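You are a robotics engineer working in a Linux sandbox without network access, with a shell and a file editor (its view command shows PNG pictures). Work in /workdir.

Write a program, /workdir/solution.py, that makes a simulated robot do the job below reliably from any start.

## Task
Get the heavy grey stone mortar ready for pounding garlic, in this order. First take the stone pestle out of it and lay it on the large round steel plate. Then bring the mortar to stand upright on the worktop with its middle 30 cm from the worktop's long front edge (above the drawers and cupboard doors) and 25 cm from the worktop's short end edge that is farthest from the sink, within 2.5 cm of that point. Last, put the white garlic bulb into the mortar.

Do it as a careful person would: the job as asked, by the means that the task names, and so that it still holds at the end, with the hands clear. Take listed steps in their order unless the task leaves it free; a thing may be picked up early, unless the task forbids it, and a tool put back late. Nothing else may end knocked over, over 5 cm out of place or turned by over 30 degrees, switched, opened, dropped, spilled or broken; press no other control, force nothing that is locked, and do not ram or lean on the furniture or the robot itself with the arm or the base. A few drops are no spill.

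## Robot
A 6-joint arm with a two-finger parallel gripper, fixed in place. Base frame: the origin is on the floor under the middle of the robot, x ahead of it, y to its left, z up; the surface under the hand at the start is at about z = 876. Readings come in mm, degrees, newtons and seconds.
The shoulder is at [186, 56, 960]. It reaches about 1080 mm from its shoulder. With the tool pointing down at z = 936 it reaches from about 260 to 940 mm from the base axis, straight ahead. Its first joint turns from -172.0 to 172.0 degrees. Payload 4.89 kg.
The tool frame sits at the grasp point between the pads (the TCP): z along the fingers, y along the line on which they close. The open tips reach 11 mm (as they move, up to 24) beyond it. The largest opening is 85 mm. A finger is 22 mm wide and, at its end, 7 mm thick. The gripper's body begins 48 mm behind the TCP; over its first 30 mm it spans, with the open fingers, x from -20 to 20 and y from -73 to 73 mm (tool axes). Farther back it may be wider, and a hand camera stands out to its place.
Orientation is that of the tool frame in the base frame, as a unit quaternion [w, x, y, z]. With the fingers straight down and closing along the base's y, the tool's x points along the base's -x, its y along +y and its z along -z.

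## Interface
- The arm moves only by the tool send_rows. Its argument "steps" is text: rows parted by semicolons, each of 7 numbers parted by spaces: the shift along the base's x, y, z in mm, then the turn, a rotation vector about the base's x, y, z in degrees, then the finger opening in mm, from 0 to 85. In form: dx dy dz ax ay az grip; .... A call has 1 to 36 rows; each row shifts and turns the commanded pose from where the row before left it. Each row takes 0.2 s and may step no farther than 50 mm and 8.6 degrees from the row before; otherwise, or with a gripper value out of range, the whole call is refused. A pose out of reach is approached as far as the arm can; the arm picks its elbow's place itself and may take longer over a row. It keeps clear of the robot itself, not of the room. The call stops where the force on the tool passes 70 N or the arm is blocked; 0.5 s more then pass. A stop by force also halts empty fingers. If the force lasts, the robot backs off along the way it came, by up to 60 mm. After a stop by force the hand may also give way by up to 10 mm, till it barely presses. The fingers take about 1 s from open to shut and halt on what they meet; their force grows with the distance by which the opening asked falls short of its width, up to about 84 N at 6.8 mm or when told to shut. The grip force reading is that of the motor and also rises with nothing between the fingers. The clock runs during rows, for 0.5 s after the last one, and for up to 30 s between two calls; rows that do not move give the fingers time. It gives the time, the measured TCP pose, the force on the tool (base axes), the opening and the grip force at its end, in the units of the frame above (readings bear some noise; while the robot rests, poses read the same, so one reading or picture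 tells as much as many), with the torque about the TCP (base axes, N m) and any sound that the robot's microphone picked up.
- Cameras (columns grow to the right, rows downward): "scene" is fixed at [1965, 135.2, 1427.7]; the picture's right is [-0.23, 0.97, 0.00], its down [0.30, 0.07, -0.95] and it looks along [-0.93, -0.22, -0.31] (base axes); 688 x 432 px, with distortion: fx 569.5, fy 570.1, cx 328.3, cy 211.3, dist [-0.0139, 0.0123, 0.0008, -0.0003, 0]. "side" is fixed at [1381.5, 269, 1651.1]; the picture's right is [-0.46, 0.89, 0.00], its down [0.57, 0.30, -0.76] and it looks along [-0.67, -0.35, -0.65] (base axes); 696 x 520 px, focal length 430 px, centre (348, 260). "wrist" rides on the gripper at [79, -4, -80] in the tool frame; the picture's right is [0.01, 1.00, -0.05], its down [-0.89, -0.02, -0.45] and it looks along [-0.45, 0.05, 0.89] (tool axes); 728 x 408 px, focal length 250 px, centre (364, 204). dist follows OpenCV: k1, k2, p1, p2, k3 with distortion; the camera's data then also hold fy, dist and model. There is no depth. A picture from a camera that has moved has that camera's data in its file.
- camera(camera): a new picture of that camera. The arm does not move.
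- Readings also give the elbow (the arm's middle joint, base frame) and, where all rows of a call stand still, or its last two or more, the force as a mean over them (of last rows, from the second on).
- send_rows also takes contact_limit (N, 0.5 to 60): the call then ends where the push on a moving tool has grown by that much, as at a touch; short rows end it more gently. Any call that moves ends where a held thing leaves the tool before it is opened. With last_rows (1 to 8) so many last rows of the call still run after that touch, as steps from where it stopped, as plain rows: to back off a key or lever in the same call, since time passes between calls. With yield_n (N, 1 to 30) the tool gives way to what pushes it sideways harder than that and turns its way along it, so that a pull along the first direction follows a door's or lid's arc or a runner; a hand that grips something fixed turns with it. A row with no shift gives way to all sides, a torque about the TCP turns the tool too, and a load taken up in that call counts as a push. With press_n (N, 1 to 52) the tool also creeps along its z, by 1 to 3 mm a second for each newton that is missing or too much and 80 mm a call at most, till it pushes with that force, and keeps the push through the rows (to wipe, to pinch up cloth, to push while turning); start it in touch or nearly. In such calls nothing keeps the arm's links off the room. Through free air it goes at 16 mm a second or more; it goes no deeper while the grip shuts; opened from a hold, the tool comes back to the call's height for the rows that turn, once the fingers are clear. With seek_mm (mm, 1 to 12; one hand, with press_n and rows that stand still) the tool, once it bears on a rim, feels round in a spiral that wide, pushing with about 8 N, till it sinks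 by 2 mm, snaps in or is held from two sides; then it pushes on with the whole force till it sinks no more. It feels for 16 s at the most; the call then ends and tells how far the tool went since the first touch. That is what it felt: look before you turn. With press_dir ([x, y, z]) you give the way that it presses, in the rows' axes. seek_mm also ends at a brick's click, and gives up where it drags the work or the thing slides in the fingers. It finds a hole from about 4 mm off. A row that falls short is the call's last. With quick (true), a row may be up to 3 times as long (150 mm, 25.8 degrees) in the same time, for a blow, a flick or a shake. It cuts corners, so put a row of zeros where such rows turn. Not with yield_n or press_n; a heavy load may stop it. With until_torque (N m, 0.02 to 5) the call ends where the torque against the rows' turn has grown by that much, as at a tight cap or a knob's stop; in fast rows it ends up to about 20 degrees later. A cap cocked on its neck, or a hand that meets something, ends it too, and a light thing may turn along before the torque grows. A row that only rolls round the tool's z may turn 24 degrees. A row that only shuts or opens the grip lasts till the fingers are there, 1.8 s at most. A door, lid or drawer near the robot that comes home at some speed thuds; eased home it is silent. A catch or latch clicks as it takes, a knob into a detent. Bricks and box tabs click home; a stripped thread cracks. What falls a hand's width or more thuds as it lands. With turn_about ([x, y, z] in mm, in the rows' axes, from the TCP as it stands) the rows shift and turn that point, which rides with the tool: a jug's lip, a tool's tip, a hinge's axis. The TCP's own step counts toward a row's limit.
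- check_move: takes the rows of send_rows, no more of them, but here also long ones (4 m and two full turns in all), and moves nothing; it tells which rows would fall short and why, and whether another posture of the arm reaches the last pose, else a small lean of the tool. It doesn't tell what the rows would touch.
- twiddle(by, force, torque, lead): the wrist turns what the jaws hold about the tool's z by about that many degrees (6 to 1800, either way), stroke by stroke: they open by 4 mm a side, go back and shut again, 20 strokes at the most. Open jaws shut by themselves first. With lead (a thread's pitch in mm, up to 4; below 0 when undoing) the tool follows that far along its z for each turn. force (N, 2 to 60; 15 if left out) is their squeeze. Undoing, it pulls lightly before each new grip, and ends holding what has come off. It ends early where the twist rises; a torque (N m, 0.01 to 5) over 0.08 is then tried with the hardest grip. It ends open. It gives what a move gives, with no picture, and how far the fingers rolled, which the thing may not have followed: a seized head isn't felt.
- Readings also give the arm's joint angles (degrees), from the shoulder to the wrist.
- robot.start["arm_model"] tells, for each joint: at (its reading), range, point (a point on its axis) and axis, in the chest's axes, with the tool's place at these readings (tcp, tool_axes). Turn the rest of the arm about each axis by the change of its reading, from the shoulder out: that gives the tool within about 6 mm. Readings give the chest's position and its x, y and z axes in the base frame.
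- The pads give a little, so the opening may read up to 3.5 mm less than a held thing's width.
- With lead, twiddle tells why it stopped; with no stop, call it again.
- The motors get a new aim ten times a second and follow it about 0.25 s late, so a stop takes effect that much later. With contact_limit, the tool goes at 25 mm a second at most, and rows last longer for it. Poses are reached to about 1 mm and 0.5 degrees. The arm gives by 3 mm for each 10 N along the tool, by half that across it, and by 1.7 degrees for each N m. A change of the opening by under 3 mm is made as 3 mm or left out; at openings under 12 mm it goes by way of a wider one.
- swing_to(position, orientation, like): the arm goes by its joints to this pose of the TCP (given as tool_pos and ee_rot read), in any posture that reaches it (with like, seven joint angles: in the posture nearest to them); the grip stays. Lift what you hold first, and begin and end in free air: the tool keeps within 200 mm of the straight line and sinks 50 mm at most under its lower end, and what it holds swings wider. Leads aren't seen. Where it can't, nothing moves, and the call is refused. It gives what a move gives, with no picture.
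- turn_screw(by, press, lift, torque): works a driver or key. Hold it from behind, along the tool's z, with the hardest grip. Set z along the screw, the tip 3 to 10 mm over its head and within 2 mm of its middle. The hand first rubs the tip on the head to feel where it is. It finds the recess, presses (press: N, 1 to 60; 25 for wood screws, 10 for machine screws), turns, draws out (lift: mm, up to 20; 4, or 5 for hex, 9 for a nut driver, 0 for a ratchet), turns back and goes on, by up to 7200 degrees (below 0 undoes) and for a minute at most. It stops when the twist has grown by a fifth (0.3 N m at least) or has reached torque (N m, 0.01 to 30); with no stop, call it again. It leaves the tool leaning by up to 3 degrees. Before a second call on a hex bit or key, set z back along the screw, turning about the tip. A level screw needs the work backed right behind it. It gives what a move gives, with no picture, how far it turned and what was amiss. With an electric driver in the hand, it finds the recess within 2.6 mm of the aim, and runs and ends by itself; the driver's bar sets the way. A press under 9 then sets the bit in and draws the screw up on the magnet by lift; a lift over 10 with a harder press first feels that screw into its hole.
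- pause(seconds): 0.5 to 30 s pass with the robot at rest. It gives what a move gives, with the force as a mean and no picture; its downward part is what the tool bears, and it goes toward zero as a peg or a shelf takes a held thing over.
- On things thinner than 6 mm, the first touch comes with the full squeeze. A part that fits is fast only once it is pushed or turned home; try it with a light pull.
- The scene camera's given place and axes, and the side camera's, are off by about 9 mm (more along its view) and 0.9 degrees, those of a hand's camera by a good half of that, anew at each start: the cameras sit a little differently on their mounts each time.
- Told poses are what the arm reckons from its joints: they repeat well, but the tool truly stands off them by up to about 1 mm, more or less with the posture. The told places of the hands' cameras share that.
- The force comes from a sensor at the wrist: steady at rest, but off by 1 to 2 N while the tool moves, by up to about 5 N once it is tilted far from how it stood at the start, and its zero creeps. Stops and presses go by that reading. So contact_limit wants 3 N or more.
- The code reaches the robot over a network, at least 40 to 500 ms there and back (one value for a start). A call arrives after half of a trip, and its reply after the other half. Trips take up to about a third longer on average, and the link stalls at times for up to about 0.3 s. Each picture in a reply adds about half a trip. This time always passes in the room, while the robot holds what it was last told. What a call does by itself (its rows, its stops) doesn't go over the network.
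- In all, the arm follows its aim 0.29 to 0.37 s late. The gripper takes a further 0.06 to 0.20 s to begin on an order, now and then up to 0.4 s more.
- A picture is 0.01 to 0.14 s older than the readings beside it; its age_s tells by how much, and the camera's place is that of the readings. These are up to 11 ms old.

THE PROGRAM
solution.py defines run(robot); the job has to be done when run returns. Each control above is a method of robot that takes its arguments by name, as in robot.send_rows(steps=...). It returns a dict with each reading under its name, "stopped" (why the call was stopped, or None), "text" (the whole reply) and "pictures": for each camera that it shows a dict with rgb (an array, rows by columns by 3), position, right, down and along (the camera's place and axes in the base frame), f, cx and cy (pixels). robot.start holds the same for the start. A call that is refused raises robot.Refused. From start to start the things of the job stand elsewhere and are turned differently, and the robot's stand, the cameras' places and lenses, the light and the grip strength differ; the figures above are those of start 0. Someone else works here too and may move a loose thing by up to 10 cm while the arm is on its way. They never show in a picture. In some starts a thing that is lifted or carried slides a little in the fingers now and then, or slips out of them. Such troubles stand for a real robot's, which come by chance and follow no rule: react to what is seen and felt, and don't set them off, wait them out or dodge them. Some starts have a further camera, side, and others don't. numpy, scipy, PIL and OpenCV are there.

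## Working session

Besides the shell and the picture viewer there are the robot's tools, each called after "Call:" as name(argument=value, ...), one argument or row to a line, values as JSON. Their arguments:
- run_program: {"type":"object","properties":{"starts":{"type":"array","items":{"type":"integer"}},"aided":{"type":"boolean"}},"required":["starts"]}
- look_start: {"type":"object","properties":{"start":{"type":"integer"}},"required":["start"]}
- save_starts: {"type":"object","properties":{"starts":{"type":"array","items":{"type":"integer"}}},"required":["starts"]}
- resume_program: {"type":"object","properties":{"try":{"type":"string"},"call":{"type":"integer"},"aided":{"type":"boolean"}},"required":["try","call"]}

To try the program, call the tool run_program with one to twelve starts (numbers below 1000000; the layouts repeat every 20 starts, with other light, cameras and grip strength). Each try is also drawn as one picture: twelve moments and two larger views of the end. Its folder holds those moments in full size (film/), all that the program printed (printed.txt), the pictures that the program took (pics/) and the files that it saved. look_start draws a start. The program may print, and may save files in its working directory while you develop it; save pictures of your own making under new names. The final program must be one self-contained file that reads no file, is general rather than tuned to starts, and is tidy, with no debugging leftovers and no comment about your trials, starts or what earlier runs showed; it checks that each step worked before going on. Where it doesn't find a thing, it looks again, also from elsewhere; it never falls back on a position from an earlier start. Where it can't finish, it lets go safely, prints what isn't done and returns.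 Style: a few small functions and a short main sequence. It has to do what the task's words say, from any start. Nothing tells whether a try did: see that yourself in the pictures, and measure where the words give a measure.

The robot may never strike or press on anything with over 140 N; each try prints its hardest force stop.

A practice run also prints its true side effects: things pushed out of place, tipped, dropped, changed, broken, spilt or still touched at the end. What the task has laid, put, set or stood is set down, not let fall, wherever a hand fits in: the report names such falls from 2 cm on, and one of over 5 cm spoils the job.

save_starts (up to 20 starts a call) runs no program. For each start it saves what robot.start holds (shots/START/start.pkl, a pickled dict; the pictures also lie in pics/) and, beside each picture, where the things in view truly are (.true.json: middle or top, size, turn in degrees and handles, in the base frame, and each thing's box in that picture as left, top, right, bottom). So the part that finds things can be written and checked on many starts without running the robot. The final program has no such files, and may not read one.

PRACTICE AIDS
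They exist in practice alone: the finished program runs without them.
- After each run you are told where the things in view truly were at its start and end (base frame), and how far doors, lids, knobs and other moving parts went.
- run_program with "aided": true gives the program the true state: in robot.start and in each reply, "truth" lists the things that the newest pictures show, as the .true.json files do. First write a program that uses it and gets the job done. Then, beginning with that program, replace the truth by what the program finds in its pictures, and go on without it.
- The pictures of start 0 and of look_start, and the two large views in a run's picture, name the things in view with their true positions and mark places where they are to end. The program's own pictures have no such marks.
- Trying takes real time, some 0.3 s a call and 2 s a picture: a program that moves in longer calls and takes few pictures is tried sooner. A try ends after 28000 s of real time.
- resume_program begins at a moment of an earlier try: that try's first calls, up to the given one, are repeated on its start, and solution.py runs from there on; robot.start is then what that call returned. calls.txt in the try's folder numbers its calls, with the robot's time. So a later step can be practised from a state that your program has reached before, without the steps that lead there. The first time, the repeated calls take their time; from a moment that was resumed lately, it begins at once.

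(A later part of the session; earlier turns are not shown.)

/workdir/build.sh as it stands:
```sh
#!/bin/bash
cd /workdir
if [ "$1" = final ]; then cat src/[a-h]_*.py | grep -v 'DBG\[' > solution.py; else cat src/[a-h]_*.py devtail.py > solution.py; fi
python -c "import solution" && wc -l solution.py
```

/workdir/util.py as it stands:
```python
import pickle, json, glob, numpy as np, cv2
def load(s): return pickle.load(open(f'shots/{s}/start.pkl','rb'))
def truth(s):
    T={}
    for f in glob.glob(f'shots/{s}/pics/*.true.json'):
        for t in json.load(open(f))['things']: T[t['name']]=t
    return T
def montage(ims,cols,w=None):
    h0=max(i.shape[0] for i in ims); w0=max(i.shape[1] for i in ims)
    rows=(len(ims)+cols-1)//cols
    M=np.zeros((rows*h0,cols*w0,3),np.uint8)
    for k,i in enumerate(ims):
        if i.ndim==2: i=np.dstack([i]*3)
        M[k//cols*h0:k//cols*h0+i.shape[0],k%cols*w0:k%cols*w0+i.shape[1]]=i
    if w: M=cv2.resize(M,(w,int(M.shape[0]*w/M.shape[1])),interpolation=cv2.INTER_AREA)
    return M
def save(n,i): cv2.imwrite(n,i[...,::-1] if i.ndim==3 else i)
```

Call:
run_program(
  starts=[41200,41201,41202,41203,41204,41205,41206,41207,41208,41209,41210,41211],
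)

```text
start 41200: the program ran to its end; ended at 290 s after 182 calls; force stops 0; side effects: none; picture: runs/034_start41200/film.png
truly, at the start (base frame, mm): pestle middle [338.0, -669.0, 970.0], turned -108.0 degrees; steel plate middle [915.0, 5.0, 888.0], turned 56.0 degrees; mortar middle [329.0, -702.0, 921.0], turned -142.0 degrees; worktop right of the hob top [558.0, -435.0, 876.0], turned 177.0 degrees; garlic bulb middle [295.0, -230.0, 902.0], turned -130.0 degrees
truly, at the end (base frame, mm): pestle middle [921.0, 8.0, 899.0], turned -44.0 degrees; steel plate middle [915.0, 5.0, 888.0], turned 56.0 degrees; mortar middle [494.0, -123.0, 921.0], turned -122.0 degrees; garlic bulb middle [491.0, -123.0, 926.0], turned -95.0 degrees; steel cup of turmeric middle [818.0, -196.0, 895.0], turned 155.0 degrees
truly, parts that move: dial turns from 0 (shut) to 355 (open) degrees: 0 at the start, 0 to 0 on the way, 0 at the end; front right burner knob turns from 0 (shut) to 180 (open) degrees: 0 at the start, 0 to 0 on the way, 0 at the end; back right burner knob turns from 0 (shut) to 180 (open) degrees: 0 at the start, 0 to 0 on the way, 0 at the end; yellow gas lever turns from 0 (shut) to 90 (open) degrees: 0 at the start, 0 to 0 on the way, 0 at the end
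Done.

start 41201: the program ran to its end; ended at 294 s after 181 calls; force stops 0; side effects: none; picture: runs/034_start41201/film.png
truly, at the start (base frame, mm): pestle middle [493.0, -568.0, 961.0], turned -107.0 degrees; steel plate middle [803.0, 183.0, 879.0], turned 88.0 degrees; mortar middle [468.0, -591.0, 913.0], turned -142.0 degrees; worktop right of the hob top [657.0, -306.0, 868.0], turned -174.0 degrees; garlic bulb middle [615.0, -128.0, 893.0], turned 44.0 degrees
truly, at the end (base frame, mm): pestle middle [806.0, 186.0, 890.0], turned -76.0 degrees; steel plate middle [803.0, 183.0, 879.0], turned 88.0 degrees; mortar middle [543.0, -7.0, 913.0], turned -131.0 degrees; worktop right of the hob top [657.0, -306.0, 868.0], turned -174.0 degrees; garlic bulb middle [543.0, -8.0, 917.0], turned 30.0 degrees; steel cup of turmeric middle [800.0, -19.0, 886.0], turned -114.0 degrees
truly, parts that move: dial turns from 0 (shut) to 355 (open) degrees: 0 at the start, 0 to 0 on the way, 0 at the end
Done.

start 41202: the program ran to its end; ended at 308 s after 208 calls; force stops 0; side effects: none; picture: runs/034_start41202/film.png
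truly, at the start (base frame, mm): pestle middle [424.0, -629.0, 967.0], turned -144.0 degrees; steel plate middle [872.0, 12.0, 884.0], turned 178.0 degrees; mortar middle [396.0, -649.0, 918.0], turned -170.0 degrees; worktop right of the hob top [622.0, -461.0, 873.0], turned 176.0 degrees; garlic bulb middle [535.0, -301.0, 899.0], turned 53.0 degrees
truly, at the end (base frame, mm): pestle middle [876.0, 16.0, 896.0], turned -86.0 degrees; steel plate middle [872.0, 12.0, 884.0], turned 178.0 degrees; mortar middle [563.0, -147.0, 918.0], turned -140.0 degrees; worktop right of the hob top [622.0, -461.0, 873.0], turned 176.0 degrees; garlic bulb middle [564.0, -143.0, 923.0], turned 77.0 degrees; teaspoon middle [716.0, -228.0, 880.0], turned -47.0 degrees; steel cup of turmeric middle [882.0, -259.0, 891.0], turned 163.0 degrees
truly, parts that move: dial turns from 0 (shut) to 355 (open) degrees: 0 at the start, 0 to 0 on the way, 0 at the end; top drawer slides from 0 (shut) to 475 (open) mm: 0 at the start, 0 to 0 on the way, 0 at the end; second drawer slides from 0 (shut) to 475 (open) mm: 0 at the start, 0 to 0 on the way, 0 at the end
Setback: the mortar is not where it was
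Done.

start 41203: the program ran to its end; ended at 296 s after 192 calls; force stops 0; side effects: none; picture: runs/034_start41203/film.png
truly, at the start (base frame, mm): pestle middle [843.0, -494.0, 962.0], turned -72.0 degrees; steel plate middle [893.0, 422.0, 880.0], turned -35.0 degrees; mortar middle [853.0, -526.0, 913.0], turned -98.0 degrees; worktop right of the hob top [879.0, -195.0, 868.0], turned -138.0 degrees; garlic bulb middle [723.0, -245.0, 894.0], turned -69.0 degrees
truly, at the end (base frame, mm): pestle middle [899.0, 423.0, 891.0], turned -31.0 degrees; steel plate middle [893.0, 422.0, 880.0], turned -35.0 degrees; mortar middle [616.0, -18.0, 913.0], turned -68.0 degrees; worktop right of the hob top [879.0, -195.0, 868.0], turned -138.0 degrees; garlic bulb middle [615.0, -18.0, 918.0], turned -20.0 degrees; steel cup of turmeric middle [888.0, 129.0, 887.0], turned -133.0 degrees
truly, parts that move: dial turns from 0 (shut) to 355 (open) degrees: 0 at the start, 0 to 0 on the way, 0 at the end; front right burner knob turns from 0 (shut) to 180 (open) degrees: 0 at the start, 0 to 0 on the way, 0 at the end; back right burner knob turns from 0 (shut) to 180 (open) degrees: 0 at the start, 0 to 0 on the way, 0 at the end; middle burner knob turns from 0 (shut) to 180 (open) degrees: 0 at the start, 0 to 0 on the way, 0 at the end
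Done.

start 41204: the program ran to its end; ended at 408 s after 295 calls; force stops 0; side effects: none; picture: runs/034_start41204/film.png
truly, at the start (base frame, mm): pestle middle [459.0, -584.0, 965.0], turned -79.0 degrees; steel plate middle [877.0, 187.0, 884.0], turned -161.0 degrees; mortar middle [449.0, -616.0, 918.0], turned -129.0 degrees; worktop right of the hob top [638.0, -326.0, 873.0], turned -175.0 degrees; garlic bulb middle [337.0, -113.0, 898.0], turned -120.0 degrees; dial middle [487.0, -360.0, 920.0], turned to 0.0 degrees (shut 0.0, open 355.0); kitchen timer middle [487.0, -360.0, 890.0], turned 126.0 degrees
truly, at the end (base frame, mm): pestle middle [878.0, 188.0, 895.0], turned -58.0 degrees; steel plate middle [877.0, 187.0, 884.0], turned -161.0 degrees; mortar middle [531.0, -24.0, 918.0], turned -98.0 degrees; worktop right of the hob top [638.0, -326.0, 873.0], turned -175.0 degrees; garlic bulb middle [531.0, -22.0, 922.0], turned -120.0 degrees; teaspoon middle [713.0, -55.0, 880.0], turned -151.0 degrees; steel cup of turmeric middle [826.0, -117.0, 891.0], turned -154.0 degrees
truly, parts that move: dial turns from 0 (shut) to 355 (open) degrees: 0 at the start, 0 to 0 on the way, 0 at the end; top drawer slides from 0 (shut) to 475 (open) mm: 0 at the start, 0 to 0 on the way, 0 at the end; yellow gas lever turns from 0 (shut) to 90 (open) degrees: 0 at the start, 0 to 0 on the way, 0 at the end; second drawer slides from 0 (shut) to 475 (open) mm: 0 at the start, 0 to 0 on the way, 0 at the end; front right burner knob turns from 0 (shut) to 180 (open) degrees: 0 at the start, 0 to 0 on the way, 0 at the end
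Setback: the pestle was not found
Setback: the pestle was not found
Done.

start 41205: the program ran to its end; ended at 258 s after 187 calls; force stops 0; side effects: none; picture: runs/034_start41205/film.png
truly, at the start (base frame, mm): pestle middle [386.0, -710.0, 960.0], turned -157.0 degrees; steel plate middle [881.0, -52.0, 878.0], turned -33.0 degrees; mortar middle [363.0, -735.0, 912.0], turned -152.0 degrees; worktop right of the hob top [595.0, -494.0, 867.0], turned 175.0 degrees; garlic bulb middle [438.0, -374.0, 892.0], turned 58.0 degrees
truly, at the end (base frame, mm): pestle middle [884.0, -53.0, 889.0], turned -88.0 degrees; steel plate middle [881.0, -52.0, 878.0], turned -33.0 degrees; mortar middle [544.0, -180.0, 912.0], turned -122.0 degrees; worktop right of the hob top [595.0, -494.0, 867.0], turned 175.0 degrees; garlic bulb middle [544.0, -178.0, 916.0], turned 89.0 degrees; steel cup of turmeric middle [847.0, -306.0, 885.0], turned 172.0 degrees
truly, parts that move: dial turns from 0 (shut) to 355 (open) degrees: 0 at the start, 0 to 0 on the way, 0 at the end; top drawer slides from 0 (shut) to 475 (open) mm: 0 at the start, 0 to 0 on the way, 0 at the end; second drawer slides from 0 (shut) to 475 (open) mm: 0 at the start, 0 to 0 on the way, 0 at the end; front right burner knob turns from 0 (shut) to 180 (open) degrees: 0 at the start, 0 to 0 on the way, 0 at the end; oven temperature dial turns from 0 (shut) to 260 (open) degrees: 0 at the start, 0 to 0 on the way, 0 at the end; yellow gas lever turns from 0 (shut) to 90 (open) degrees: 0 at the start, 0 to 0 on the way, 0 at the end
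Done.

start 41206: the program ran to its end; ended at 280 s after 190 calls; force stops 0; side effects: none; picture: runs/034_start41206/film.png
truly, at the start (base frame, mm): pestle middle [456.0, -603.0, 972.0], turned -145.0 degrees; steel plate middle [769.0, 155.0, 892.0], turned -154.0 degrees; mortar middle [430.0, -621.0, 925.0], turned -157.0 degrees; worktop right of the hob top [625.0, -352.0, 880.0], turned -179.0 degrees; garlic bulb middle [335.0, -174.0, 906.0], turned 150.0 degrees; dial middle [466.0, -411.0, 928.0], turned to 0.0 degrees (shut 0.0, open 355.0)
truly, at the end (base frame, mm): pestle middle [771.0, 151.0, 903.0], turned -102.0 degrees; steel plate middle [769.0, 155.0, 892.0], turned -154.0 degrees; mortar middle [537.0, -46.0, 925.0], turned -137.0 degrees; worktop right of the hob top [625.0, -352.0, 880.0], turned -179.0 degrees; garlic bulb middle [538.0, -51.0, 930.0], turned 148.0 degrees; steel cup of turmeric middle [786.0, -131.0, 899.0], turned -125.0 degrees
truly, parts that move: dial turns from 0 (shut) to 355 (open) degrees: 0 at the start, 0 to 0 on the way, 0 at the end; top drawer slides from 0 (shut) to 475 (open) mm: 0 at the start, 0 to 0 on the way, 0 at the end; second drawer slides from 0 (shut) to 475 (open) mm: 0 at the start, 0 to 0 on the way, 0 at the end; yellow gas lever turns from 0 (shut) to 90 (open) degrees: 0 at the start, 0 to 0 on the way, 0 at the end
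Done.

start 41207: the program ran to its end; ended at 248 s after 176 calls; force stops 0; side effects: none; picture: runs/034_start41207/film.png
truly, at the start (base frame, mm): pestle middle [330.0, -706.0, 958.0], turned -137.0 degrees; steel plate middle [756.0, -39.0, 876.0], turned -14.0 degrees; mortar middle [298.0, -714.0, 910.0], turned -175.0 degrees; worktop right of the hob top [541.0, -455.0, 865.0], turned 174.0 degrees; garlic bulb middle [416.0, -291.0, 891.0], turned 14.0 degrees; teaspoon middle [599.0, -252.0, 872.0], turned -92.0 degrees
truly, at the end (base frame, mm): pestle middle [760.0, -38.0, 887.0], turned -108.0 degrees; steel plate middle [756.0, -39.0, 876.0], turned -14.0 degrees; mortar middle [492.0, -140.0, 910.0], turned -142.0 degrees; worktop right of the hob top [541.0, -455.0, 865.0], turned 174.0 degrees; garlic bulb middle [497.0, -136.0, 915.0], turned 16.0 degrees; steel cup of turmeric middle [731.0, -250.0, 883.0], turned 173.0 degrees; teaspoon middle [599.0, -252.0, 872.0], turned -92.0 degrees
truly, parts that move: dial turns from 0 (shut) to 355 (open) degrees: 0 at the start, 0 to 0 on the way, 0 at the end; top drawer slides from 0 (shut) to 475 (open) mm: 0 at the start, 0 to 0 on the way, 0 at the end; second drawer slides from 0 (shut) to 475 (open) mm: 0 at the start, 0 to 0 on the way, 0 at the end; third drawer slides from 0 (shut) to 475 (open) mm: 0 at the start, 0 to 0 on the way, 0 at the end; yellow gas lever turns from 0 (shut) to 90 (open) degrees: 0 at the start, 0 to 0 on the way, 0 at the end
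Done.

start 41208: the program ran to its end; ended at 309 s after 195 calls; force stops 0; side effects: none; picture: runs/034_start41208/film.png
truly, at the start (base frame, mm): pestle middle [448.0, -582.0, 959.0], turned -124.0 degrees; steel plate middle [820.0, 98.0, 877.0], turned -168.0 degrees; mortar middle [429.0, -610.0, 911.0], turned -150.0 degrees; worktop right of the hob top [683.0, -358.0, 866.0], turned -177.0 degrees; garlic bulb middle [395.0, -421.0, 891.0], turned 138.0 degrees; dial middle [482.0, -405.0, 913.0], turned to 0.0 degrees (shut 0.0, open 355.0); kitchen timer middle [482.0, -405.0, 883.0], turned 147.0 degrees; steel tumbler middle [603.0, -336.0, 914.0], turned -145.0 degrees
truly, at the end (base frame, mm): pestle middle [820.0, 97.0, 888.0], turned -88.0 degrees; steel plate middle [820.0, 98.0, 877.0], turned -168.0 degrees; mortar middle [588.0, -55.0, 911.0], turned -100.0 degrees; worktop right of the hob top [683.0, -358.0, 866.0], turned -177.0 degrees; garlic bulb middle [587.0, -53.0, 915.0], turned 139.0 degrees; steel cup of turmeric middle [862.0, -88.0, 884.0], turned -141.0 degrees; teaspoon middle [725.0, -138.0, 873.0], turned -142.0 degrees
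truly, parts that move: dial turns from 0 (shut) to 355 (open) degrees: 0 at the start, 0 to 0 on the way, 0 at the end; yellow gas lever turns from 0 (shut) to 90 (open) degrees: 0 at the start, 0 to 0 on the way, 0 at the end
Done.

start 41209: the program ran to its end; ended at 256 s after 173 calls; force stops 0; side effects: none; picture: runs/034_start41209/film.png
truly, at the start (base frame, mm): pestle middle [372.0, -620.0, 962.0], turned -145.0 degrees; steel plate middle [950.0, 88.0, 882.0], turned -5.0 degrees; mortar middle [353.0, -646.0, 915.0], turned -156.0 degrees; worktop right of the hob top [622.0, -423.0, 870.0], turned 178.0 degrees; garlic bulb middle [335.0, -152.0, 896.0], turned -84.0 degrees
truly, at the end (base frame, mm): pestle middle [953.0, 86.0, 892.0], turned -65.0 degrees; steel plate middle [950.0, 88.0, 882.0], turned -5.0 degrees; mortar middle [555.0, -111.0, 915.0], turned -111.0 degrees; worktop right of the hob top [622.0, -423.0, 870.0], turned 178.0 degrees; garlic bulb middle [554.0, -113.0, 920.0], turned -114.0 degrees; steel cup of turmeric middle [809.0, -188.0, 888.0], turned 156.0 degrees
truly, parts that move: dial turns from 0 (shut) to 355 (open) degrees: 0 at the start, 0 to 0 on the way, 0 at the end; front right burner knob turns from 0 (shut) to 180 (open) degrees: 0 at the start, 0 to 0 on the way, 0 at the end; yellow gas lever turns from 0 (shut) to 90 (open) degrees: 0 at the start, 0 to 0 on the way, 0 at the end
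Done.

start 41210: the program ran to its end; ended at 314 s after 188 calls; force stops 0; side effects: none; picture: runs/034_start41210/film.png
truly, at the start (base frame, mm): pestle middle [486.0, -563.0, 960.0], turned -138.0 degrees; steel plate middle [768.0, 220.0, 879.0], turned 64.0 degrees; mortar middle [469.0, -592.0, 912.0], turned -157.0 degrees; worktop right of the hob top [640.0, -302.0, 867.0], turned -174.0 degrees; garlic bulb middle [479.0, -211.0, 893.0], turned -134.0 degrees; lid middle [689.0, -500.0, 1135.0], turned -165.0 degrees; dial middle [587.0, -364.0, 915.0], turned to 0.0 degrees (shut 0.0, open 355.0); kitchen timer middle [587.0, -364.0, 884.0], turned 155.0 degrees
truly, at the end (base frame, mm): pestle middle [771.0, 221.0, 890.0], turned -66.0 degrees; steel plate middle [768.0, 220.0, 879.0], turned 64.0 degrees; mortar middle [529.0, -2.0, 912.0], turned -107.0 degrees; worktop right of the hob top [640.0, -302.0, 867.0], turned -174.0 degrees; garlic bulb middle [528.0, -6.0, 917.0], turned -136.0 degrees; steel cup of turmeric middle [792.0, -77.0, 885.0], turned 148.0 degrees; teaspoon middle [710.0, -51.0, 874.0], turned -101.0 degrees
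truly, parts that move: dial turns from 0 (shut) to 355 (open) degrees: 0 at the start, 0 to 0 on the way, 0 at the end; top drawer slides from 0 (shut) to 475 (open) mm: 0 at the start, 0 to 0 on the way, 0 at the end; second drawer slides from 0 (shut) to 475 (open) mm: 0 at the start, 0 to 0 on the way, 0 at the end; yellow gas lever turns from 0 (shut) to 90 (open) degrees: 0 at the start, 0 to 0 on the way, 0 at the end
Done.

start 41211: the program ran to its end; ended at 243 s after 176 calls; force stops 0; side effects: none; picture: runs/034_start41211/film.png
truly, at the start (base frame, mm): pestle middle [483.0, -630.0, 966.0], turned -127.0 degrees; steel plate middle [944.0, 146.0, 884.0], turned -144.0 degrees; mortar middle [462.0, -658.0, 917.0], turned -153.0 degrees; worktop right of the hob top [642.0, -353.0, 872.0], turned -176.0 degrees; garlic bulb middle [574.0, -310.0, 898.0], turned 171.0 degrees
truly, at the end (base frame, mm): pestle middle [945.0, 148.0, 895.0], turned -58.0 degrees; steel plate middle [944.0, 146.0, 884.0], turned -144.0 degrees; mortar middle [540.0, -49.0, 917.0], turned -146.0 degrees; worktop right of the hob top [642.0, -353.0, 872.0], turned -176.0 degrees; garlic bulb middle [537.0, -52.0, 922.0], turned -176.0 degrees; steel cup of turmeric middle [825.0, -46.0, 891.0], turned -161.0 degrees
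truly, parts that move: dial turns from 0 (shut) to 355 (open) degrees: 0 at the start, 0 to 0 on the way, 0 at the end; front right burner knob turns from 0 (shut) to 180 (open) degrees: 0 at the start, 0 to 0 on the way, 0 at the end; back right burner knob turns from 0 (shut) to 180 (open) degrees: 0 at the start, 0 to 0 on the way, 0 at the end; yellow gas lever turns from 0 (shut) to 90 (open) degrees: 0 at the start, 0 to 0 on the way, 0 at the end
Done.
```

```bash
cd /workdir; ls runs/034_start41204/pics | head; ls runs/034_start41204/pics | wc -l; cat runs/034_start41204/pics/$(ls runs/034_start41204/pics | grep json | sed -n 20p); grep -c camera runs/034_start41204/calls.txt; awk '{printf "%s:%s:%s ", $1,$2,substr($4,1,2)}' runs/034_start41204/calls.txt; echo; cat dev.py
```

```text
000_scene.json
000_scene.png
000_side.json
000_side.png
000_wrist.json
000_wrist.png
003_wrist.json
003_wrist.png
006_wrist.json
006_wrist.png
252
{"position": [332.9, -140.3, 1286.0], "right": [0.4052, 0.9139, 0.0262], "down": [0.825, -0.3778, 0.4201], "along": [0.3938, -0.1486, -0.9071], "f": 243.4, "cx": 364.0, "cy": 204.0, "age_s": 0.139}123
1:2.3:se 2:3.7:se 3:3.8:ca 4:6.8:se 5:6.9:ca 6:9.6:se 7:9.8:ca 8:12.8:se 9:13.0:ca 10:15.2:se 11:15.4:ca 12:20.1:se 13:20.3:ca 14:23.1:se 15:23.3:ca 16:25.9:se 17:26.1:ca 18:29.2:se 19:29.3:ca 20:31.6:se 21:31.7:ca 22:36.1:se 23:36.2:ca 24:37.9:se 25:38.0:ca 26:40.5:se 27:40.7:ca 28:41.9:se 29:42.1:ca 30:43.1:se 31:43.3:ca 32:46.6:se 33:46.7:ca 34:48.0:se 35:48.1:ca 36:49.2:se 37:49.3:ca 38:53.0:se 39:53.2:ca 40:54.4:se 41:54.5:ca 42:55.6:se 43:55.8:ca 44:58.1:se 45:58.3:ca 46:59.7:se 47:59.8:ca 48:60.9:se 49:61.0:ca 50:66.4:se 51:66.6:ca 52:67.8:se 53:68.0:ca 54:69.2:se 55:69.4:ca 56:75.6:se 57:75.8:ca 58:77.3:se 59:77.4:ca 60:78.5:se 61:78.7:ca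 62:82.9:se 63:83.1:ca 64:84.3:se 65:84.5:ca 66:85.5:se 67:85.7:ca 68:89.0:se 69:89.1:ca 70:90.5:se 71:90.6:ca 72:91.7:se 73:91.8:ca 74:97.8:se 75:98.0:ca 76:99.2:se 77:99.4:ca 78:101.3:se 79:101.5:ca 80:105.2:se 81:105.3:ca 82:106.6:se 83:106.7:ca 84:107.8:se 85:107.9:ca 86:111.3:se 87:111.4:ca 88:112.7:se 89:112.8:ca 90:114.7:se 91:114.9:ca 92:119.5:se 93:119.6:ca 94:120.9:se 95:121.0:ca 96:122.1:se 97:122.2:ca 98:127.9:se 99:128.1:ca 100:129.4:se 101:129.6:ca 102:130.6:se 103:130.8:ca 104:136.2:se 105:136.4:ca 106:137.6:se 107:137.8:ca 108:138.8:se 109:139.0:ca 110:142.2:se 111:142.4:ca 112:143.6:se 113:143.8:ca 114:144.8:se 115:145.0:ca 116:149.1:se 117:149.3:ca 118:150.6:se 119:150.7:ca 120:151.8:se 121:151.9:ca 122:155.5:se 123:155.6:ca 124:156.9:se 125:157.1:ca 126:158.1:se 127:158.3:ca 128:162.7:se 129:162.9:ca 130:164.2:se 131:164.3:ca 132:166.2:se 133:166.4:ca 134:170.1:se 135:170.2:ca 136:171.6:se 137:171.8:ca 138:172.9:se 139:173.1:ca 140:179.8:se 141:179.9:ca 142:181.2:se 143:181.3:ca 144:182.4:se 145:182.5:ca 146:185.9:se 147:186.1:ca 148:187.4:se 149:187.6:ca 150:188.9:se 151:189.0:ca 152:193.4:se 153:193.5:ca 154:194.8:se 155:194.9:ca 156:196.2:se 157:196.3:ca 158:202.5:se 159:202.7:ca 160:204.8:se 161:205.0:ca 162:206.9:se 163:207.0:ca 164:212.8:se 165:213.0:ca 166:214.3:se 167:214.4:ca 168:215.7:se 169:215.8:ca 170:217.6:ch 171:218.8:se 172:222.3:se 173:222.5:ca 174:223.6:se 175:223.7:ca 176:224.8:se 177:224.9:ca 178:230.6:se 179:233.0:se 180:234.4:se 181:234.6:ch 182:242.7:se 183:248.4:se 184:249.6:se 185:249.7:ca 186:250.8:se 187:250.9:ca 188:252.0:se 189:252.2:ca 190:254.0:se 191:254.2:ch 192:256.8:se 193:263.4:se 194:264.9:se 195:266.6:se 196:268.6:se 197:273.2:se 198:274.3:se 199:274.5:ca 200:276.6:se 201:276.8:ca 202:277.9:se 203:278.0:ca 204:282.0:se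 205:282.1:ca 206:283.4:se 207:283.6:ca 208:285.5:se 209:285.6:ca 210:290.1:se 211:290.3:ca 212:291.5:se 213:291.6:ca 214:292.8:se 215:293.0:ca 216:294.6:ch 217:295.8:se 218:297.6:se 219:297.8:ca 220:298.8:se 221:299.0:ca 222:300.9:se 223:301.1:ca 224:305.5:se 225:307.9:se 226:309.5:se 227:309.8:ch 228:317.9:se 229:319.1:se 230:321.0:se 231:322.4:se 232:324.1:se 233:326.1:se 234:329.1:se 235:330.0:se 236:330.2:ca 237:331.4:se 238:331.6:ca 239:333.5:se 240:333.7:ca 241:338.1:se 242:338.3:ca 243:339.6:se 244:339.7:ca 245:340.8:se 246:340.9:ca 247:344.6:se 248:344.8:ca 249:346.0:se 250:346.2:ca 251:347.3:se 252:347.4:ca 253:349.4:ch 254:350.4:se 255:352.4:se 256:352.5:ca 257:353.6:se 258:353.7:ca 259:354.8:se 260:354.9:ca 261:360.5:se 262:363.0:se 263:363.9:se 264:365.3:se 265:366.9:se 266:368.5:se 267:370.1:se 268:371.6:se 269:373.0:se 270:373.2:ch 271:378.1:se 272:379.1:se 273:379.2:ca 274:380.3:se 275:380.4:ca 276:381.5:se 277:381.7:ca 278:383.5:se 279:389.9:se 280:391.1:se 281:392.9:se 282:394.8:se 283:397.0:se 284:398.2:se 285:398.3:ca 286:399.6:se 287:399.7:ca 288:400.8:se 289:400.9:ca 290:404.6:se 291:404.8:ca 292:406.0:se 293:406.2:ca 294:407.4:se 295:407.5:ca 
from util import *
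import time,sys,os
from types import SimpleNamespace as NS
for f in sorted(glob.glob('src/[a-d]_*.py')): exec(compile(open(f).read(),f,'exec'))
np.set_printoptions(precision=1,suppress=True,linewidth=200)
CAL=pickle.load(open('cal.pkl','rb'))
RUNS=sorted(CAL,key=lambda d:int(d.split('start')[1]))
def scans(d,tags=None):
    """yield tag, view, points, truth (in worktop frame)"""
    L=pickle.load(open(d+'/log.pkl','rb')); w=L[0]['T']['worktop right of the hob']; y=(w['yaw']+360)%360-180
    c=np.array(w['top'])-330*heading(y)+610*heading(y+90); m,h=CAL[d]; c[2]=h
    F=Pose(c,turn(y*UP))
    def V(l): return View(l['pic'],NS(frame=F,local=lambda p:(p-c)@F.axes,mount=m,gap=l['gap'],pose=Pose((l['p']-c)@F.axes,F.axes.T@l['R'])))
    def TT(l):
        T={}
        for n,t in l['T'].items():
            if 'centre' in t:
                T[n]=(np.array(t['centre'])-c)@F.axes
        p=l['T'].get('pestle')
        if p: ti=np.radians(p['tilt']); T['axis']=heading(p['yaw']+180-y)*np.cos(ti)+UP*np.sin(ti)
        return T
    i=0
    while i<len(L):
        t=L[i]['tag']
        if t!='cal' and i+2<len(L) and L[i+1]['tag']==t==L[i+2]['tag']:
            if tags is None or t in tags:
                v=[V(l) for l in L[i:i+3]]; f='/tmp/sc_%s_%d.npy'%(d.split('/')[1],i)
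                if not os.path.exists(f): np.save(f,stereo(v[2],v[:2]).astype(np.float32))
                v[2].others=v[:2]
                yield t,v[2],np.load(f),TT(L[i+2])
            i+=3
        else:
            if tags and t in tags and L[i]['cam']=='wrist': yield t,V(L[i]),None,TT(L[i])
            i+=1
def hshow(P):
    h=P[...,2]; c=cv2.applyColorMap(np.clip(np.nan_to_num(h+20)*1.6,0,255).astype(np.uint8),cv2.COLORMAP_TURBO)[...,::-1].copy(); c[np.isnan(h)]=0; return c
DBG={}
```

View /workdir/runs/034_start41204/film.png

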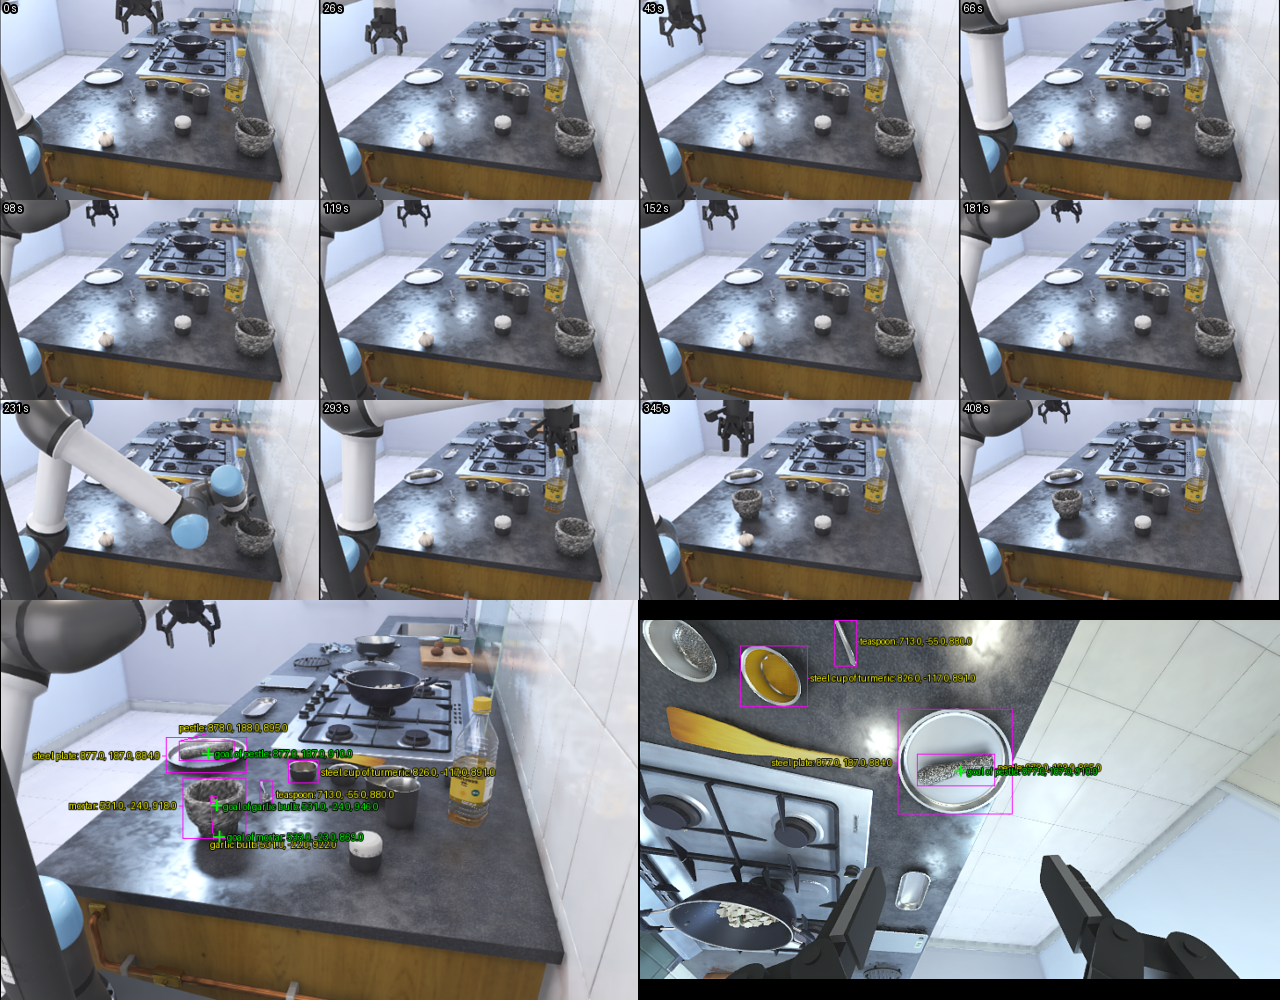

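```bash
cd /workdir; cp solution.py keep/final_v5.py; ./build.sh
```

```text
1023 solution.py
```

Call:
run_program(
  starts=[41204,3004,3024,3044,3064,3003,3023,3013,3008,3011,3006,3001],
)

```text
start 41204: the program ran to its end; ended at 339 s after 229 calls; force stops 0; side effects: none; picture: runs/035_start41204/film.png
truly, at the start (base frame, mm): pestle middle [459.0, -584.0, 965.0], turned -79.0 degrees; steel plate middle [877.0, 187.0, 884.0], turned -161.0 degrees; mortar middle [449.0, -616.0, 918.0], turned -129.0 degrees; worktop right of the hob top [638.0, -326.0, 873.0], turned -175.0 degrees; garlic bulb middle [337.0, -113.0, 898.0], turned -120.0 degrees; dial middle [487.0, -360.0, 920.0], turned to 0.0 degrees (shut 0.0, open 355.0); kitchen timer middle [487.0, -360.0, 890.0], turned 126.0 degrees
truly, at the end (base frame, mm): pestle middle [876.0, 190.0, 895.0], turned -48.0 degrees; steel plate middle [877.0, 187.0, 884.0], turned -161.0 degrees; mortar middle [531.0, -23.0, 918.0], turned -100.0 degrees; worktop right of the hob top [638.0, -326.0, 873.0], turned -175.0 degrees; garlic bulb middle [530.0, -22.0, 922.0], turned -119.0 degrees; teaspoon middle [713.0, -55.0, 880.0], turned -151.0 degrees; steel cup of turmeric middle [826.0, -117.0, 891.0], turned -154.0 degrees
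truly, parts that move: dial turns from 0 (shut) to 355 (open) degrees: 0 at the start, 0 to 0 on the way, 0 at the end; yellow gas lever turns from 0 (shut) to 90 (open) degrees: 0 at the start, 0 to 0 on the way, 0 at the end; top drawer slides from 0 (shut) to 475 (open) mm: 0 at the start, 0 to 0 on the way, 0 at the end; second drawer slides from 0 (shut) to 475 (open) mm: 0 at the start, 0 to 0 on the way, 0 at the end; front right burner knob turns from 0 (shut) to 180 (open) degrees: 0 at the start, 0 to 0 on the way, 0 at the end
Setback: the pestle was not found
Done.
goal [532.5 -22.1 871.8] t 338.3

start 3004: the program ran to its end; ended at 302 s after 177 calls; force stops 0; side effects: none; picture: runs/035_start3004/film.png
truly, at the start (base frame, mm): pestle middle [457.0, -582.0, 966.0], turned -104.0 degrees; steel plate middle [877.0, 187.0, 884.0], turned -161.0 degrees; mortar middle [449.0, -616.0, 918.0], turned -129.0 degrees; worktop right of the hob top [638.0, -326.0, 873.0], turned -175.0 degrees; garlic bulb middle [337.0, -113.0, 898.0], turned -120.0 degrees
truly, at the end (base frame, mm): pestle middle [881.0, 188.0, 895.0], turned -68.0 degrees; steel plate middle [877.0, 187.0, 884.0], turned -161.0 degrees; mortar middle [529.0, -23.0, 918.0], turned -89.0 degrees; worktop right of the hob top [638.0, -326.0, 873.0], turned -175.0 degrees; garlic bulb middle [531.0, -24.0, 922.0], turned -119.0 degrees; teaspoon middle [713.0, -55.0, 880.0], turned -151.0 degrees; steel cup of turmeric middle [826.0, -117.0, 891.0], turned -154.0 degrees
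truly, parts that move: dial turns from 0 (shut) to 355 (open) degrees: 0 at the start, 0 to 0 on the way, 0 at the end; top drawer slides from 0 (shut) to 475 (open) mm: 0 at the start, 0 to 0 on the way, 0 at the end; second drawer slides from 0 (shut) to 475 (open) mm: 0 at the start, 0 to 0 on the way, 0 at the end; oven temperature dial turns from 0 (shut) to 260 (open) degrees: 0 at the start, 0 to 0 on the way, 0 at the end; front right burner knob turns from 0 (shut) to 180 (open) degrees: 0 at the start, 0 to 0 on the way, 0 at the end; yellow gas lever turns from 0 (shut) to 90 (open) degrees: 0 at the start, 0 to 0 on the way, 0 at the end
Done.
goal [532.7 -24.5 871. ] t 301.2

start 3024: the program ran to its end; ended at 461 s after 288 calls; force stops 0; side effects: none; picture: runs/035_start3024/film.png
truly, at the start (base frame, mm): pestle middle [459.0, -584.0, 965.0], turned -78.0 degrees; steel plate middle [877.0, 188.0, 884.0], turned -161.0 degrees; mortar middle [450.0, -616.0, 918.0], turned -129.0 degrees; worktop right of the hob top [638.0, -325.0, 873.0], turned -175.0 degrees; garlic bulb middle [337.0, -113.0, 898.0], turned -120.0 degrees; dial middle [487.0, -360.0, 920.0], turned to 0.0 degrees (shut 0.0, open 355.0); kitchen timer middle [487.0, -360.0, 890.0], turned 126.0 degrees; lid middle [725.0, -538.0, 1140.0], turned -112.0 degrees; steel tumbler middle [664.0, -397.0, 921.0], turned 141.0 degrees; sunflower oil bottle middle [725.0, -538.0, 1009.0], turned -112.0 degrees; steel bowl of grated coconut middle [797.0, -349.0, 899.0], turned 143.0 degrees
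truly, at the end (base frame, mm): pestle middle [873.0, 183.0, 896.0], turned -58.0 degrees; steel plate middle [877.0, 188.0, 884.0], turned -161.0 degrees; mortar middle [533.0, -24.0, 918.0], turned -100.0 degrees; worktop right of the hob top [638.0, -325.0, 873.0], turned -175.0 degrees; garlic bulb middle [532.0, -29.0, 922.0], turned -129.0 degrees; teaspoon middle [713.0, -54.0, 880.0], turned -151.0 degrees; steel cup of turmeric middle [827.0, -117.0, 891.0], turned -154.0 degrees
truly, parts that move: dial turns from 0 (shut) to 355 (open) degrees: 0 at the start, 0 to 0 on the way, 0 at the end; front right burner knob turns from 0 (shut) to 180 (open) degrees: 0 at the start, 0 to 0 on the way, 0 at the end; yellow gas lever turns from 0 (shut) to 90 (open) degrees: 0 at the start, 0 to 0 on the way, 0 at the end
Setback: the pestle was not found
Setback: the mortar is not where it was
Done.
goal [534.2 -23.7 872. ] t 460.8

start 3044: the program ran to its end; ended at 282 s after 176 calls; force stops 0; side effects: none; picture: runs/035_start3044/film.png
truly, at the start (base frame, mm): pestle middle [457.0, -582.0, 966.0], turned -104.0 degrees; steel plate middle [877.0, 187.0, 884.0], turned -161.0 degrees; mortar middle [449.0, -616.0, 918.0], turned -129.0 degrees; worktop right of the hob top [638.0, -326.0, 873.0], turned -175.0 degrees; garlic bulb middle [337.0, -113.0, 898.0], turned -120.0 degrees; dial middle [487.0, -360.0, 920.0], turned to 0.0 degrees (shut 0.0, open 355.0); kitchen timer middle [487.0, -360.0, 890.0], turned 126.0 degrees; lid middle [724.0, -539.0, 1140.0], turned -112.0 degrees; steel tumbler middle [664.0, -397.0, 921.0], turned 141.0 degrees; sunflower oil bottle middle [724.0, -539.0, 1009.0], turned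 -112.0 degrees
truly, at the end (base frame, mm): pestle middle [875.0, 188.0, 895.0], turned -57.0 degrees; steel plate middle [877.0, 187.0, 884.0], turned -161.0 degrees; mortar middle [533.0, -23.0, 918.0], turned -110.0 degrees; worktop right of the hob top [638.0, -326.0, 873.0], turned -175.0 degrees; garlic bulb middle [533.0, -26.0, 922.0], turned -110.0 degrees; teaspoon middle [713.0, -55.0, 880.0], turned -151.0 degrees; steel cup of turmeric middle [826.0, -117.0, 891.0], turned -154.0 degrees
truly, parts that move: dial turns from 0 (shut) to 355 (open) degrees: 0 at the start, 0 to 0 on the way, 0 at the end; top drawer slides from 0 (shut) to 475 (open) mm: 0 at the start, 0 to 0 on the way, 0 at the end; second drawer slides from 0 (shut) to 475 (open) mm: 0 at the start, 0 to 0 on the way, 0 at the end; front right burner knob turns from 0 (shut) to 180 (open) degrees: 0 at the start, 0 to 0 on the way, 0 at the end; yellow gas lever turns from 0 (shut) to 90 (open) degrees: 0 at the start, 0 to 0 on the way, 0 at the end
Done.
goal [534.2 -23.5 873.1] t 281.6

start 3064: the program ran to its end; ended at 347 s after 258 calls; force stops 0; side effects: none; picture: runs/035_start3064/film.png
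truly, at the start (base frame, mm): pestle middle [458.0, -582.0, 966.0], turned -104.0 degrees; steel plate middle [877.0, 188.0, 884.0], turned -161.0 degrees; mortar middle [450.0, -616.0, 918.0], turned -129.0 degrees; worktop right of the hob top [638.0, -325.0, 873.0], turned -175.0 degrees; garlic bulb middle [337.0, -113.0, 898.0], turned -120.0 degrees; dial middle [487.0, -360.0, 920.0], turned to 0.0 degrees (shut 0.0, open 355.0); teaspoon middle [713.0, -54.0, 880.0], turned -151.0 degrees; kitchen timer middle [487.0, -360.0, 890.0], turned 126.0 degrees
truly, at the end (base frame, mm): pestle middle [874.0, 189.0, 893.0], turned 82.0 degrees; steel plate middle [877.0, 188.0, 884.0], turned -161.0 degrees; mortar middle [531.0, -23.0, 918.0], turned -88.0 degrees; worktop right of the hob top [638.0, -325.0, 873.0], turned -175.0 degrees; garlic bulb middle [531.0, -23.0, 922.0], turned -114.0 degrees; teaspoon middle [713.0, -54.0, 880.0], turned -151.0 degrees; steel cup of turmeric middle [827.0, -117.0, 891.0], turned -154.0 degrees
truly, parts that move: dial turns from 0 (shut) to 355 (open) degrees: 0 at the start, 0 to 0 on the way, 0 at the end; yellow gas lever turns from 0 (shut) to 90 (open) degrees: 0 at the start, 0 to 0 on the way, 0 at the end; front right burner knob turns from 0 (shut) to 180 (open) degrees: 0 at the start, 0 to 0 on the way, 0 at the end; top drawer slides from 0 (shut) to 475 (open) mm: 0 at the start, 0 to 0 on the way, 0 at the end
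Setback: stopped in row 36: the held thing left the tool; the commanded pose is now the measured one
Done.
goal [532.  -21.6 874.6] t 347.1

start 3003: the program ran to its end; ended at 259 s after 182 calls; force stops 0; side effects: none; picture: runs/035_start3003/film.png
truly, at the start (base frame, mm): pestle middle [843.0, -494.0, 962.0], turned -72.0 degrees; steel plate middle [893.0, 422.0, 880.0], turned -35.0 degrees; mortar middle [853.0, -526.0, 913.0], turned -98.0 degrees; worktop right of the hob top [879.0, -195.0, 868.0], turned -138.0 degrees; garlic bulb middle [723.0, -245.0, 894.0], turned -69.0 degrees
truly, at the end (base frame, mm): pestle middle [892.0, 423.0, 891.0], turned -31.0 degrees; steel plate middle [893.0, 422.0, 880.0], turned -35.0 degrees; mortar middle [614.0, -16.0, 913.0], turned -78.0 degrees; worktop right of the hob top [879.0, -195.0, 868.0], turned -138.0 degrees; garlic bulb middle [613.0, -16.0, 918.0], turned -41.0 degrees; steel cup of turmeric middle [888.0, 129.0, 887.0], turned -133.0 degrees
truly, parts that move: dial turns from 0 (shut) to 355 (open) degrees: 0 at the start, 0 to 0 on the way, 0 at the end; yellow gas lever turns from 0 (shut) to 90 (open) degrees: 0 at the start, 0 to 0 on the way, 0 at the end; front right burner knob turns from 0 (shut) to 180 (open) degrees: 0 at the start, 0 to 0 on the way, 0 at the end; back right burner knob turns from 0 (shut) to 180 (open) degrees: 0 at the start, 0 to 0 on the way, 0 at the end; middle burner knob turns from 0 (shut) to 180 (open) degrees: 0 at the start, 0 to 0 on the way, 0 at the end
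Done.
goal [614.1 -14.8 870.3] t 258.9

start 3023: the program ran to its end; ended at 286 s after 198 calls; force stops 0; side effects: none; picture: runs/035_start3023/film.png
truly, at the start (base frame, mm): pestle middle [843.0, -494.0, 962.0], turned -72.0 degrees; steel plate middle [893.0, 422.0, 880.0], turned -35.0 degrees; mortar middle [853.0, -526.0, 913.0], turned -98.0 degrees; worktop right of the hob top [879.0, -195.0, 868.0], turned -138.0 degrees; garlic bulb middle [723.0, -245.0, 894.0], turned -69.0 degrees
truly, at the end (base frame, mm): pestle middle [895.0, 426.0, 891.0], turned -31.0 degrees; steel plate middle [893.0, 422.0, 880.0], turned -35.0 degrees; mortar middle [612.0, -16.0, 913.0], turned -76.0 degrees; worktop right of the hob top [879.0, -195.0, 868.0], turned -138.0 degrees; garlic bulb middle [614.0, -14.0, 918.0], turned -50.0 degrees; steel cup of turmeric middle [888.0, 129.0, 887.0], turned -133.0 degrees
truly, parts that move: dial turns from 0 (shut) to 355 (open) degrees: 0 at the start, 0 to 0 on the way, 0 at the end; front right burner knob turns from 0 (shut) to 180 (open) degrees: 0 at the start, 0 to 0 on the way, 0 at the end; back right burner knob turns from 0 (shut) to 180 (open) degrees: 0 at the start, 0 to 0 on the way, 0 at the end
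Done.
goal [612.7 -15.4 867.4] t 286.2

start 3013: the program ran to its end; ended at 334 s after 193 calls; force stops 0; side effects: none; picture: runs/035_start3013/film.png
truly, at the start (base frame, mm): pestle middle [427.0, -574.0, 960.0], turned -111.0 degrees; steel plate middle [830.0, 160.0, 878.0], turned -11.0 degrees; mortar middle [414.0, -607.0, 911.0], turned -137.0 degrees; worktop right of the hob top [655.0, -337.0, 866.0], turned -175.0 degrees; garlic bulb middle [353.0, -81.0, 892.0], turned 68.0 degrees
truly, at the end (base frame, mm): pestle middle [831.0, 167.0, 889.0], turned -86.0 degrees; steel plate middle [830.0, 160.0, 878.0], turned -11.0 degrees; mortar middle [546.0, -35.0, 911.0], turned -96.0 degrees; worktop right of the hob top [655.0, -337.0, 866.0], turned -175.0 degrees; garlic bulb middle [550.0, -33.0, 916.0], turned 99.0 degrees; steel cup of turmeric middle [813.0, -74.0, 884.0], turned -134.0 degrees; teaspoon middle [717.0, -102.0, 873.0], turned -52.0 degrees
truly, parts that move: dial turns from 0 (shut) to 355 (open) degrees: 0 at the start, 0 to 0 on the way, 0 at the end; yellow gas lever turns from 0 (shut) to 90 (open) degrees: 0 at the start, 0 to 0 on the way, 0 at the end
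Done.
goal [546.2 -35.2 865.2] t 333.1

start 3008: the program ran to its end; ended at 295 s after 203 calls; force stops 0; side effects: none; picture: runs/035_start3008/film.png
truly, at the start (base frame, mm): pestle middle [448.0, -582.0, 959.0], turned -124.0 degrees; steel plate middle [820.0, 98.0, 877.0], turned -168.0 degrees; mortar middle [429.0, -610.0, 911.0], turned -150.0 degrees; worktop right of the hob top [683.0, -358.0, 866.0], turned -177.0 degrees; garlic bulb middle [395.0, -421.0, 891.0], turned 138.0 degrees; steel tumbler middle [603.0, -336.0, 914.0], turned -145.0 degrees; dial middle [482.0, -405.0, 913.0], turned to 0.0 degrees (shut 0.0, open 355.0); teaspoon middle [725.0, -138.0, 873.0], turned -142.0 degrees; kitchen timer middle [482.0, -405.0, 883.0], turned 147.0 degrees
truly, at the end (base frame, mm): pestle middle [820.0, 98.0, 889.0], turned -68.0 degrees; steel plate middle [820.0, 98.0, 877.0], turned -168.0 degrees; mortar middle [590.0, -53.0, 911.0], turned -123.0 degrees; worktop right of the hob top [683.0, -358.0, 866.0], turned -177.0 degrees; garlic bulb middle [588.0, -55.0, 915.0], turned 165.0 degrees; steel cup of turmeric middle [862.0, -88.0, 884.0], turned -141.0 degrees; teaspoon middle [725.0, -138.0, 873.0], turned -142.0 degrees
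truly, parts that move: dial turns from 0 (shut) to 355 (open) degrees: 0 at the start, 0 to 0 on the way, 0 at the end
Setback: the mortar is not where it was
Done.
goal [588.7 -53.  867.2] t 294.8

start 3011: the program ran to its end; ended at 302 s after 209 calls; force stops 0; side effects: none; picture: runs/035_start3011/film.png
truly, at the start (base frame, mm): pestle middle [483.0, -630.0, 966.0], turned -127.0 degrees; steel plate middle [944.0, 147.0, 884.0], turned -144.0 degrees; mortar middle [463.0, -658.0, 917.0], turned -153.0 degrees; worktop right of the hob top [642.0, -353.0, 872.0], turned -176.0 degrees; garlic bulb middle [574.0, -310.0, 898.0], turned 171.0 degrees
truly, at the end (base frame, mm): pestle middle [941.0, 143.0, 894.0], turned 71.0 degrees; steel plate middle [944.0, 147.0, 884.0], turned -144.0 degrees; mortar middle [541.0, -50.0, 917.0], turned -122.0 degrees; worktop right of the hob top [642.0, -353.0, 872.0], turned -176.0 degrees; garlic bulb middle [539.0, -53.0, 922.0], turned -156.0 degrees; steel cup of turmeric middle [825.0, -46.0, 891.0], turned -161.0 degrees
truly, parts that move: dial turns from 0 (shut) to 355 (open) degrees: 0 at the start, 0 to 0 on the way, 0 at the end; top drawer slides from 0 (shut) to 475 (open) mm: 0 at the start, 0 to 0 on the way, 0 at the end; front right burner knob turns from 0 (shut) to 180 (open) degrees: 0 at the start, 0 to 0 on the way, 0 at the end; second drawer slides from 0 (shut) to 475 (open) mm: 0 at the start, 0 to 0 on the way, 0 at the end; oven temperature dial turns from 0 (shut) to 260 (open) degrees: 0 at the start, 0 to 0 on the way, 0 at the end; third drawer slides from 0 (shut) to 475 (open) mm: 0 at the start, 0 to 0 on the way, 0 at the end; yellow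 gas lever turns from 0 (shut) to 90 (open) degrees: 0 at the start, 0 to 0 on the way, 0 at the end
Setback: the mortar is not where it was
Done.
goal [540.8 -48.8 873.9] t 301.9

start 3006: the program ran to its end; ended at 428 s after 256 calls; force stops 0; side effects: none; picture: runs/035_start3006/film.png
truly, at the start (base frame, mm): pestle middle [456.0, -603.0, 972.0], turned -145.0 degrees; steel plate middle [769.0, 155.0, 892.0], turned -154.0 degrees; mortar middle [430.0, -621.0, 925.0], turned -157.0 degrees; worktop right of the hob top [626.0, -352.0, 880.0], turned -179.0 degrees; garlic bulb middle [335.0, -174.0, 906.0], turned 150.0 degrees; teaspoon middle [655.0, -160.0, 887.0], turned -104.0 degrees; dial middle [466.0, -411.0, 928.0], turned to 0.0 degrees (shut 0.0, open 355.0); steel tumbler middle [645.0, -393.0, 929.0], turned -139.0 degrees; kitchen timer middle [466.0, -411.0, 898.0], turned -154.0 degrees; steel cup of salt middle [768.0, -244.0, 899.0], turned -120.0 degrees; steel cup of turmeric middle [786.0, -130.0, 899.0], turned -125.0 degrees; lid middle [721.0, -569.0, 1148.0], turned -172.0 degrees
truly, at the end (base frame, mm): pestle middle [769.0, 153.0, 902.0], turned -111.0 degrees; steel plate middle [769.0, 155.0, 892.0], turned -154.0 degrees; mortar middle [537.0, -45.0, 925.0], turned -107.0 degrees; worktop right of the hob top [626.0, -352.0, 880.0], turned -179.0 degrees; garlic bulb middle [533.0, -46.0, 930.0], turned -180.0 degrees; steel cup of turmeric middle [786.0, -130.0, 899.0], turned -125.0 degrees
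truly, parts that move: dial turns from 0 (shut) to 355 (open) degrees: 0 at the start, 0 to 0 on the way, 0 at the end; top drawer slides from 0 (shut) to 475 (open) mm: 0 at the start, 0 to 0 on the way, 0 at the end; second drawer slides from 0 (shut) to 475 (open) mm: 0 at the start, 0 to 0 on the way, 0 at the end; yellow gas lever turns from 0 (shut) to 90 (open) degrees: 0 at the start, 0 to 0 on the way, 0 at the end
Setback: stopped in row 33: the held thing left the tool; the commanded pose is now the measured one
Setback: stopped in row 1: the held thing left the tool; the commanded pose is now the measured one
Done.
goal [538.6 -44.7 881.1] t 427.0

start 3001: the program ran to its end; ended at 260 s after 180 calls; force stops 0; side effects: none; picture: runs/035_start3001/film.png
truly, at the start (base frame, mm): pestle middle [493.0, -568.0, 961.0], turned -107.0 degrees; steel plate middle [803.0, 182.0, 879.0], turned 88.0 degrees; mortar middle [468.0, -591.0, 913.0], turned -142.0 degrees; worktop right of the hob top [657.0, -306.0, 868.0], turned -174.0 degrees; garlic bulb middle [615.0, -128.0, 893.0], turned 44.0 degrees
truly, at the end (base frame, mm): pestle middle [805.0, 187.0, 890.0], turned -76.0 degrees; steel plate middle [803.0, 182.0, 879.0], turned 88.0 degrees; mortar middle [542.0, -7.0, 913.0], turned -131.0 degrees; worktop right of the hob top [657.0, -306.0, 868.0], turned -174.0 degrees; garlic bulb middle [545.0, -7.0, 917.0], turned 32.0 degrees; steel cup of turmeric middle [800.0, -19.0, 886.0], turned -114.0 degrees
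truly, parts that move: dial turns from 0 (shut) to 355 (open) degrees: 0 at the start, 0 to 0 on the way, 0 at the end; top drawer slides from 0 (shut) to 475 (open) mm: 0 at the start, 0 to 0 on the way, 0 at the end; second drawer slides from 0 (shut) to 475 (open) mm: 0 at the start, 0 to 0 on the way, 0 at the end
Done.
goal [544.3  -6.7 869.1] t 260.1
```

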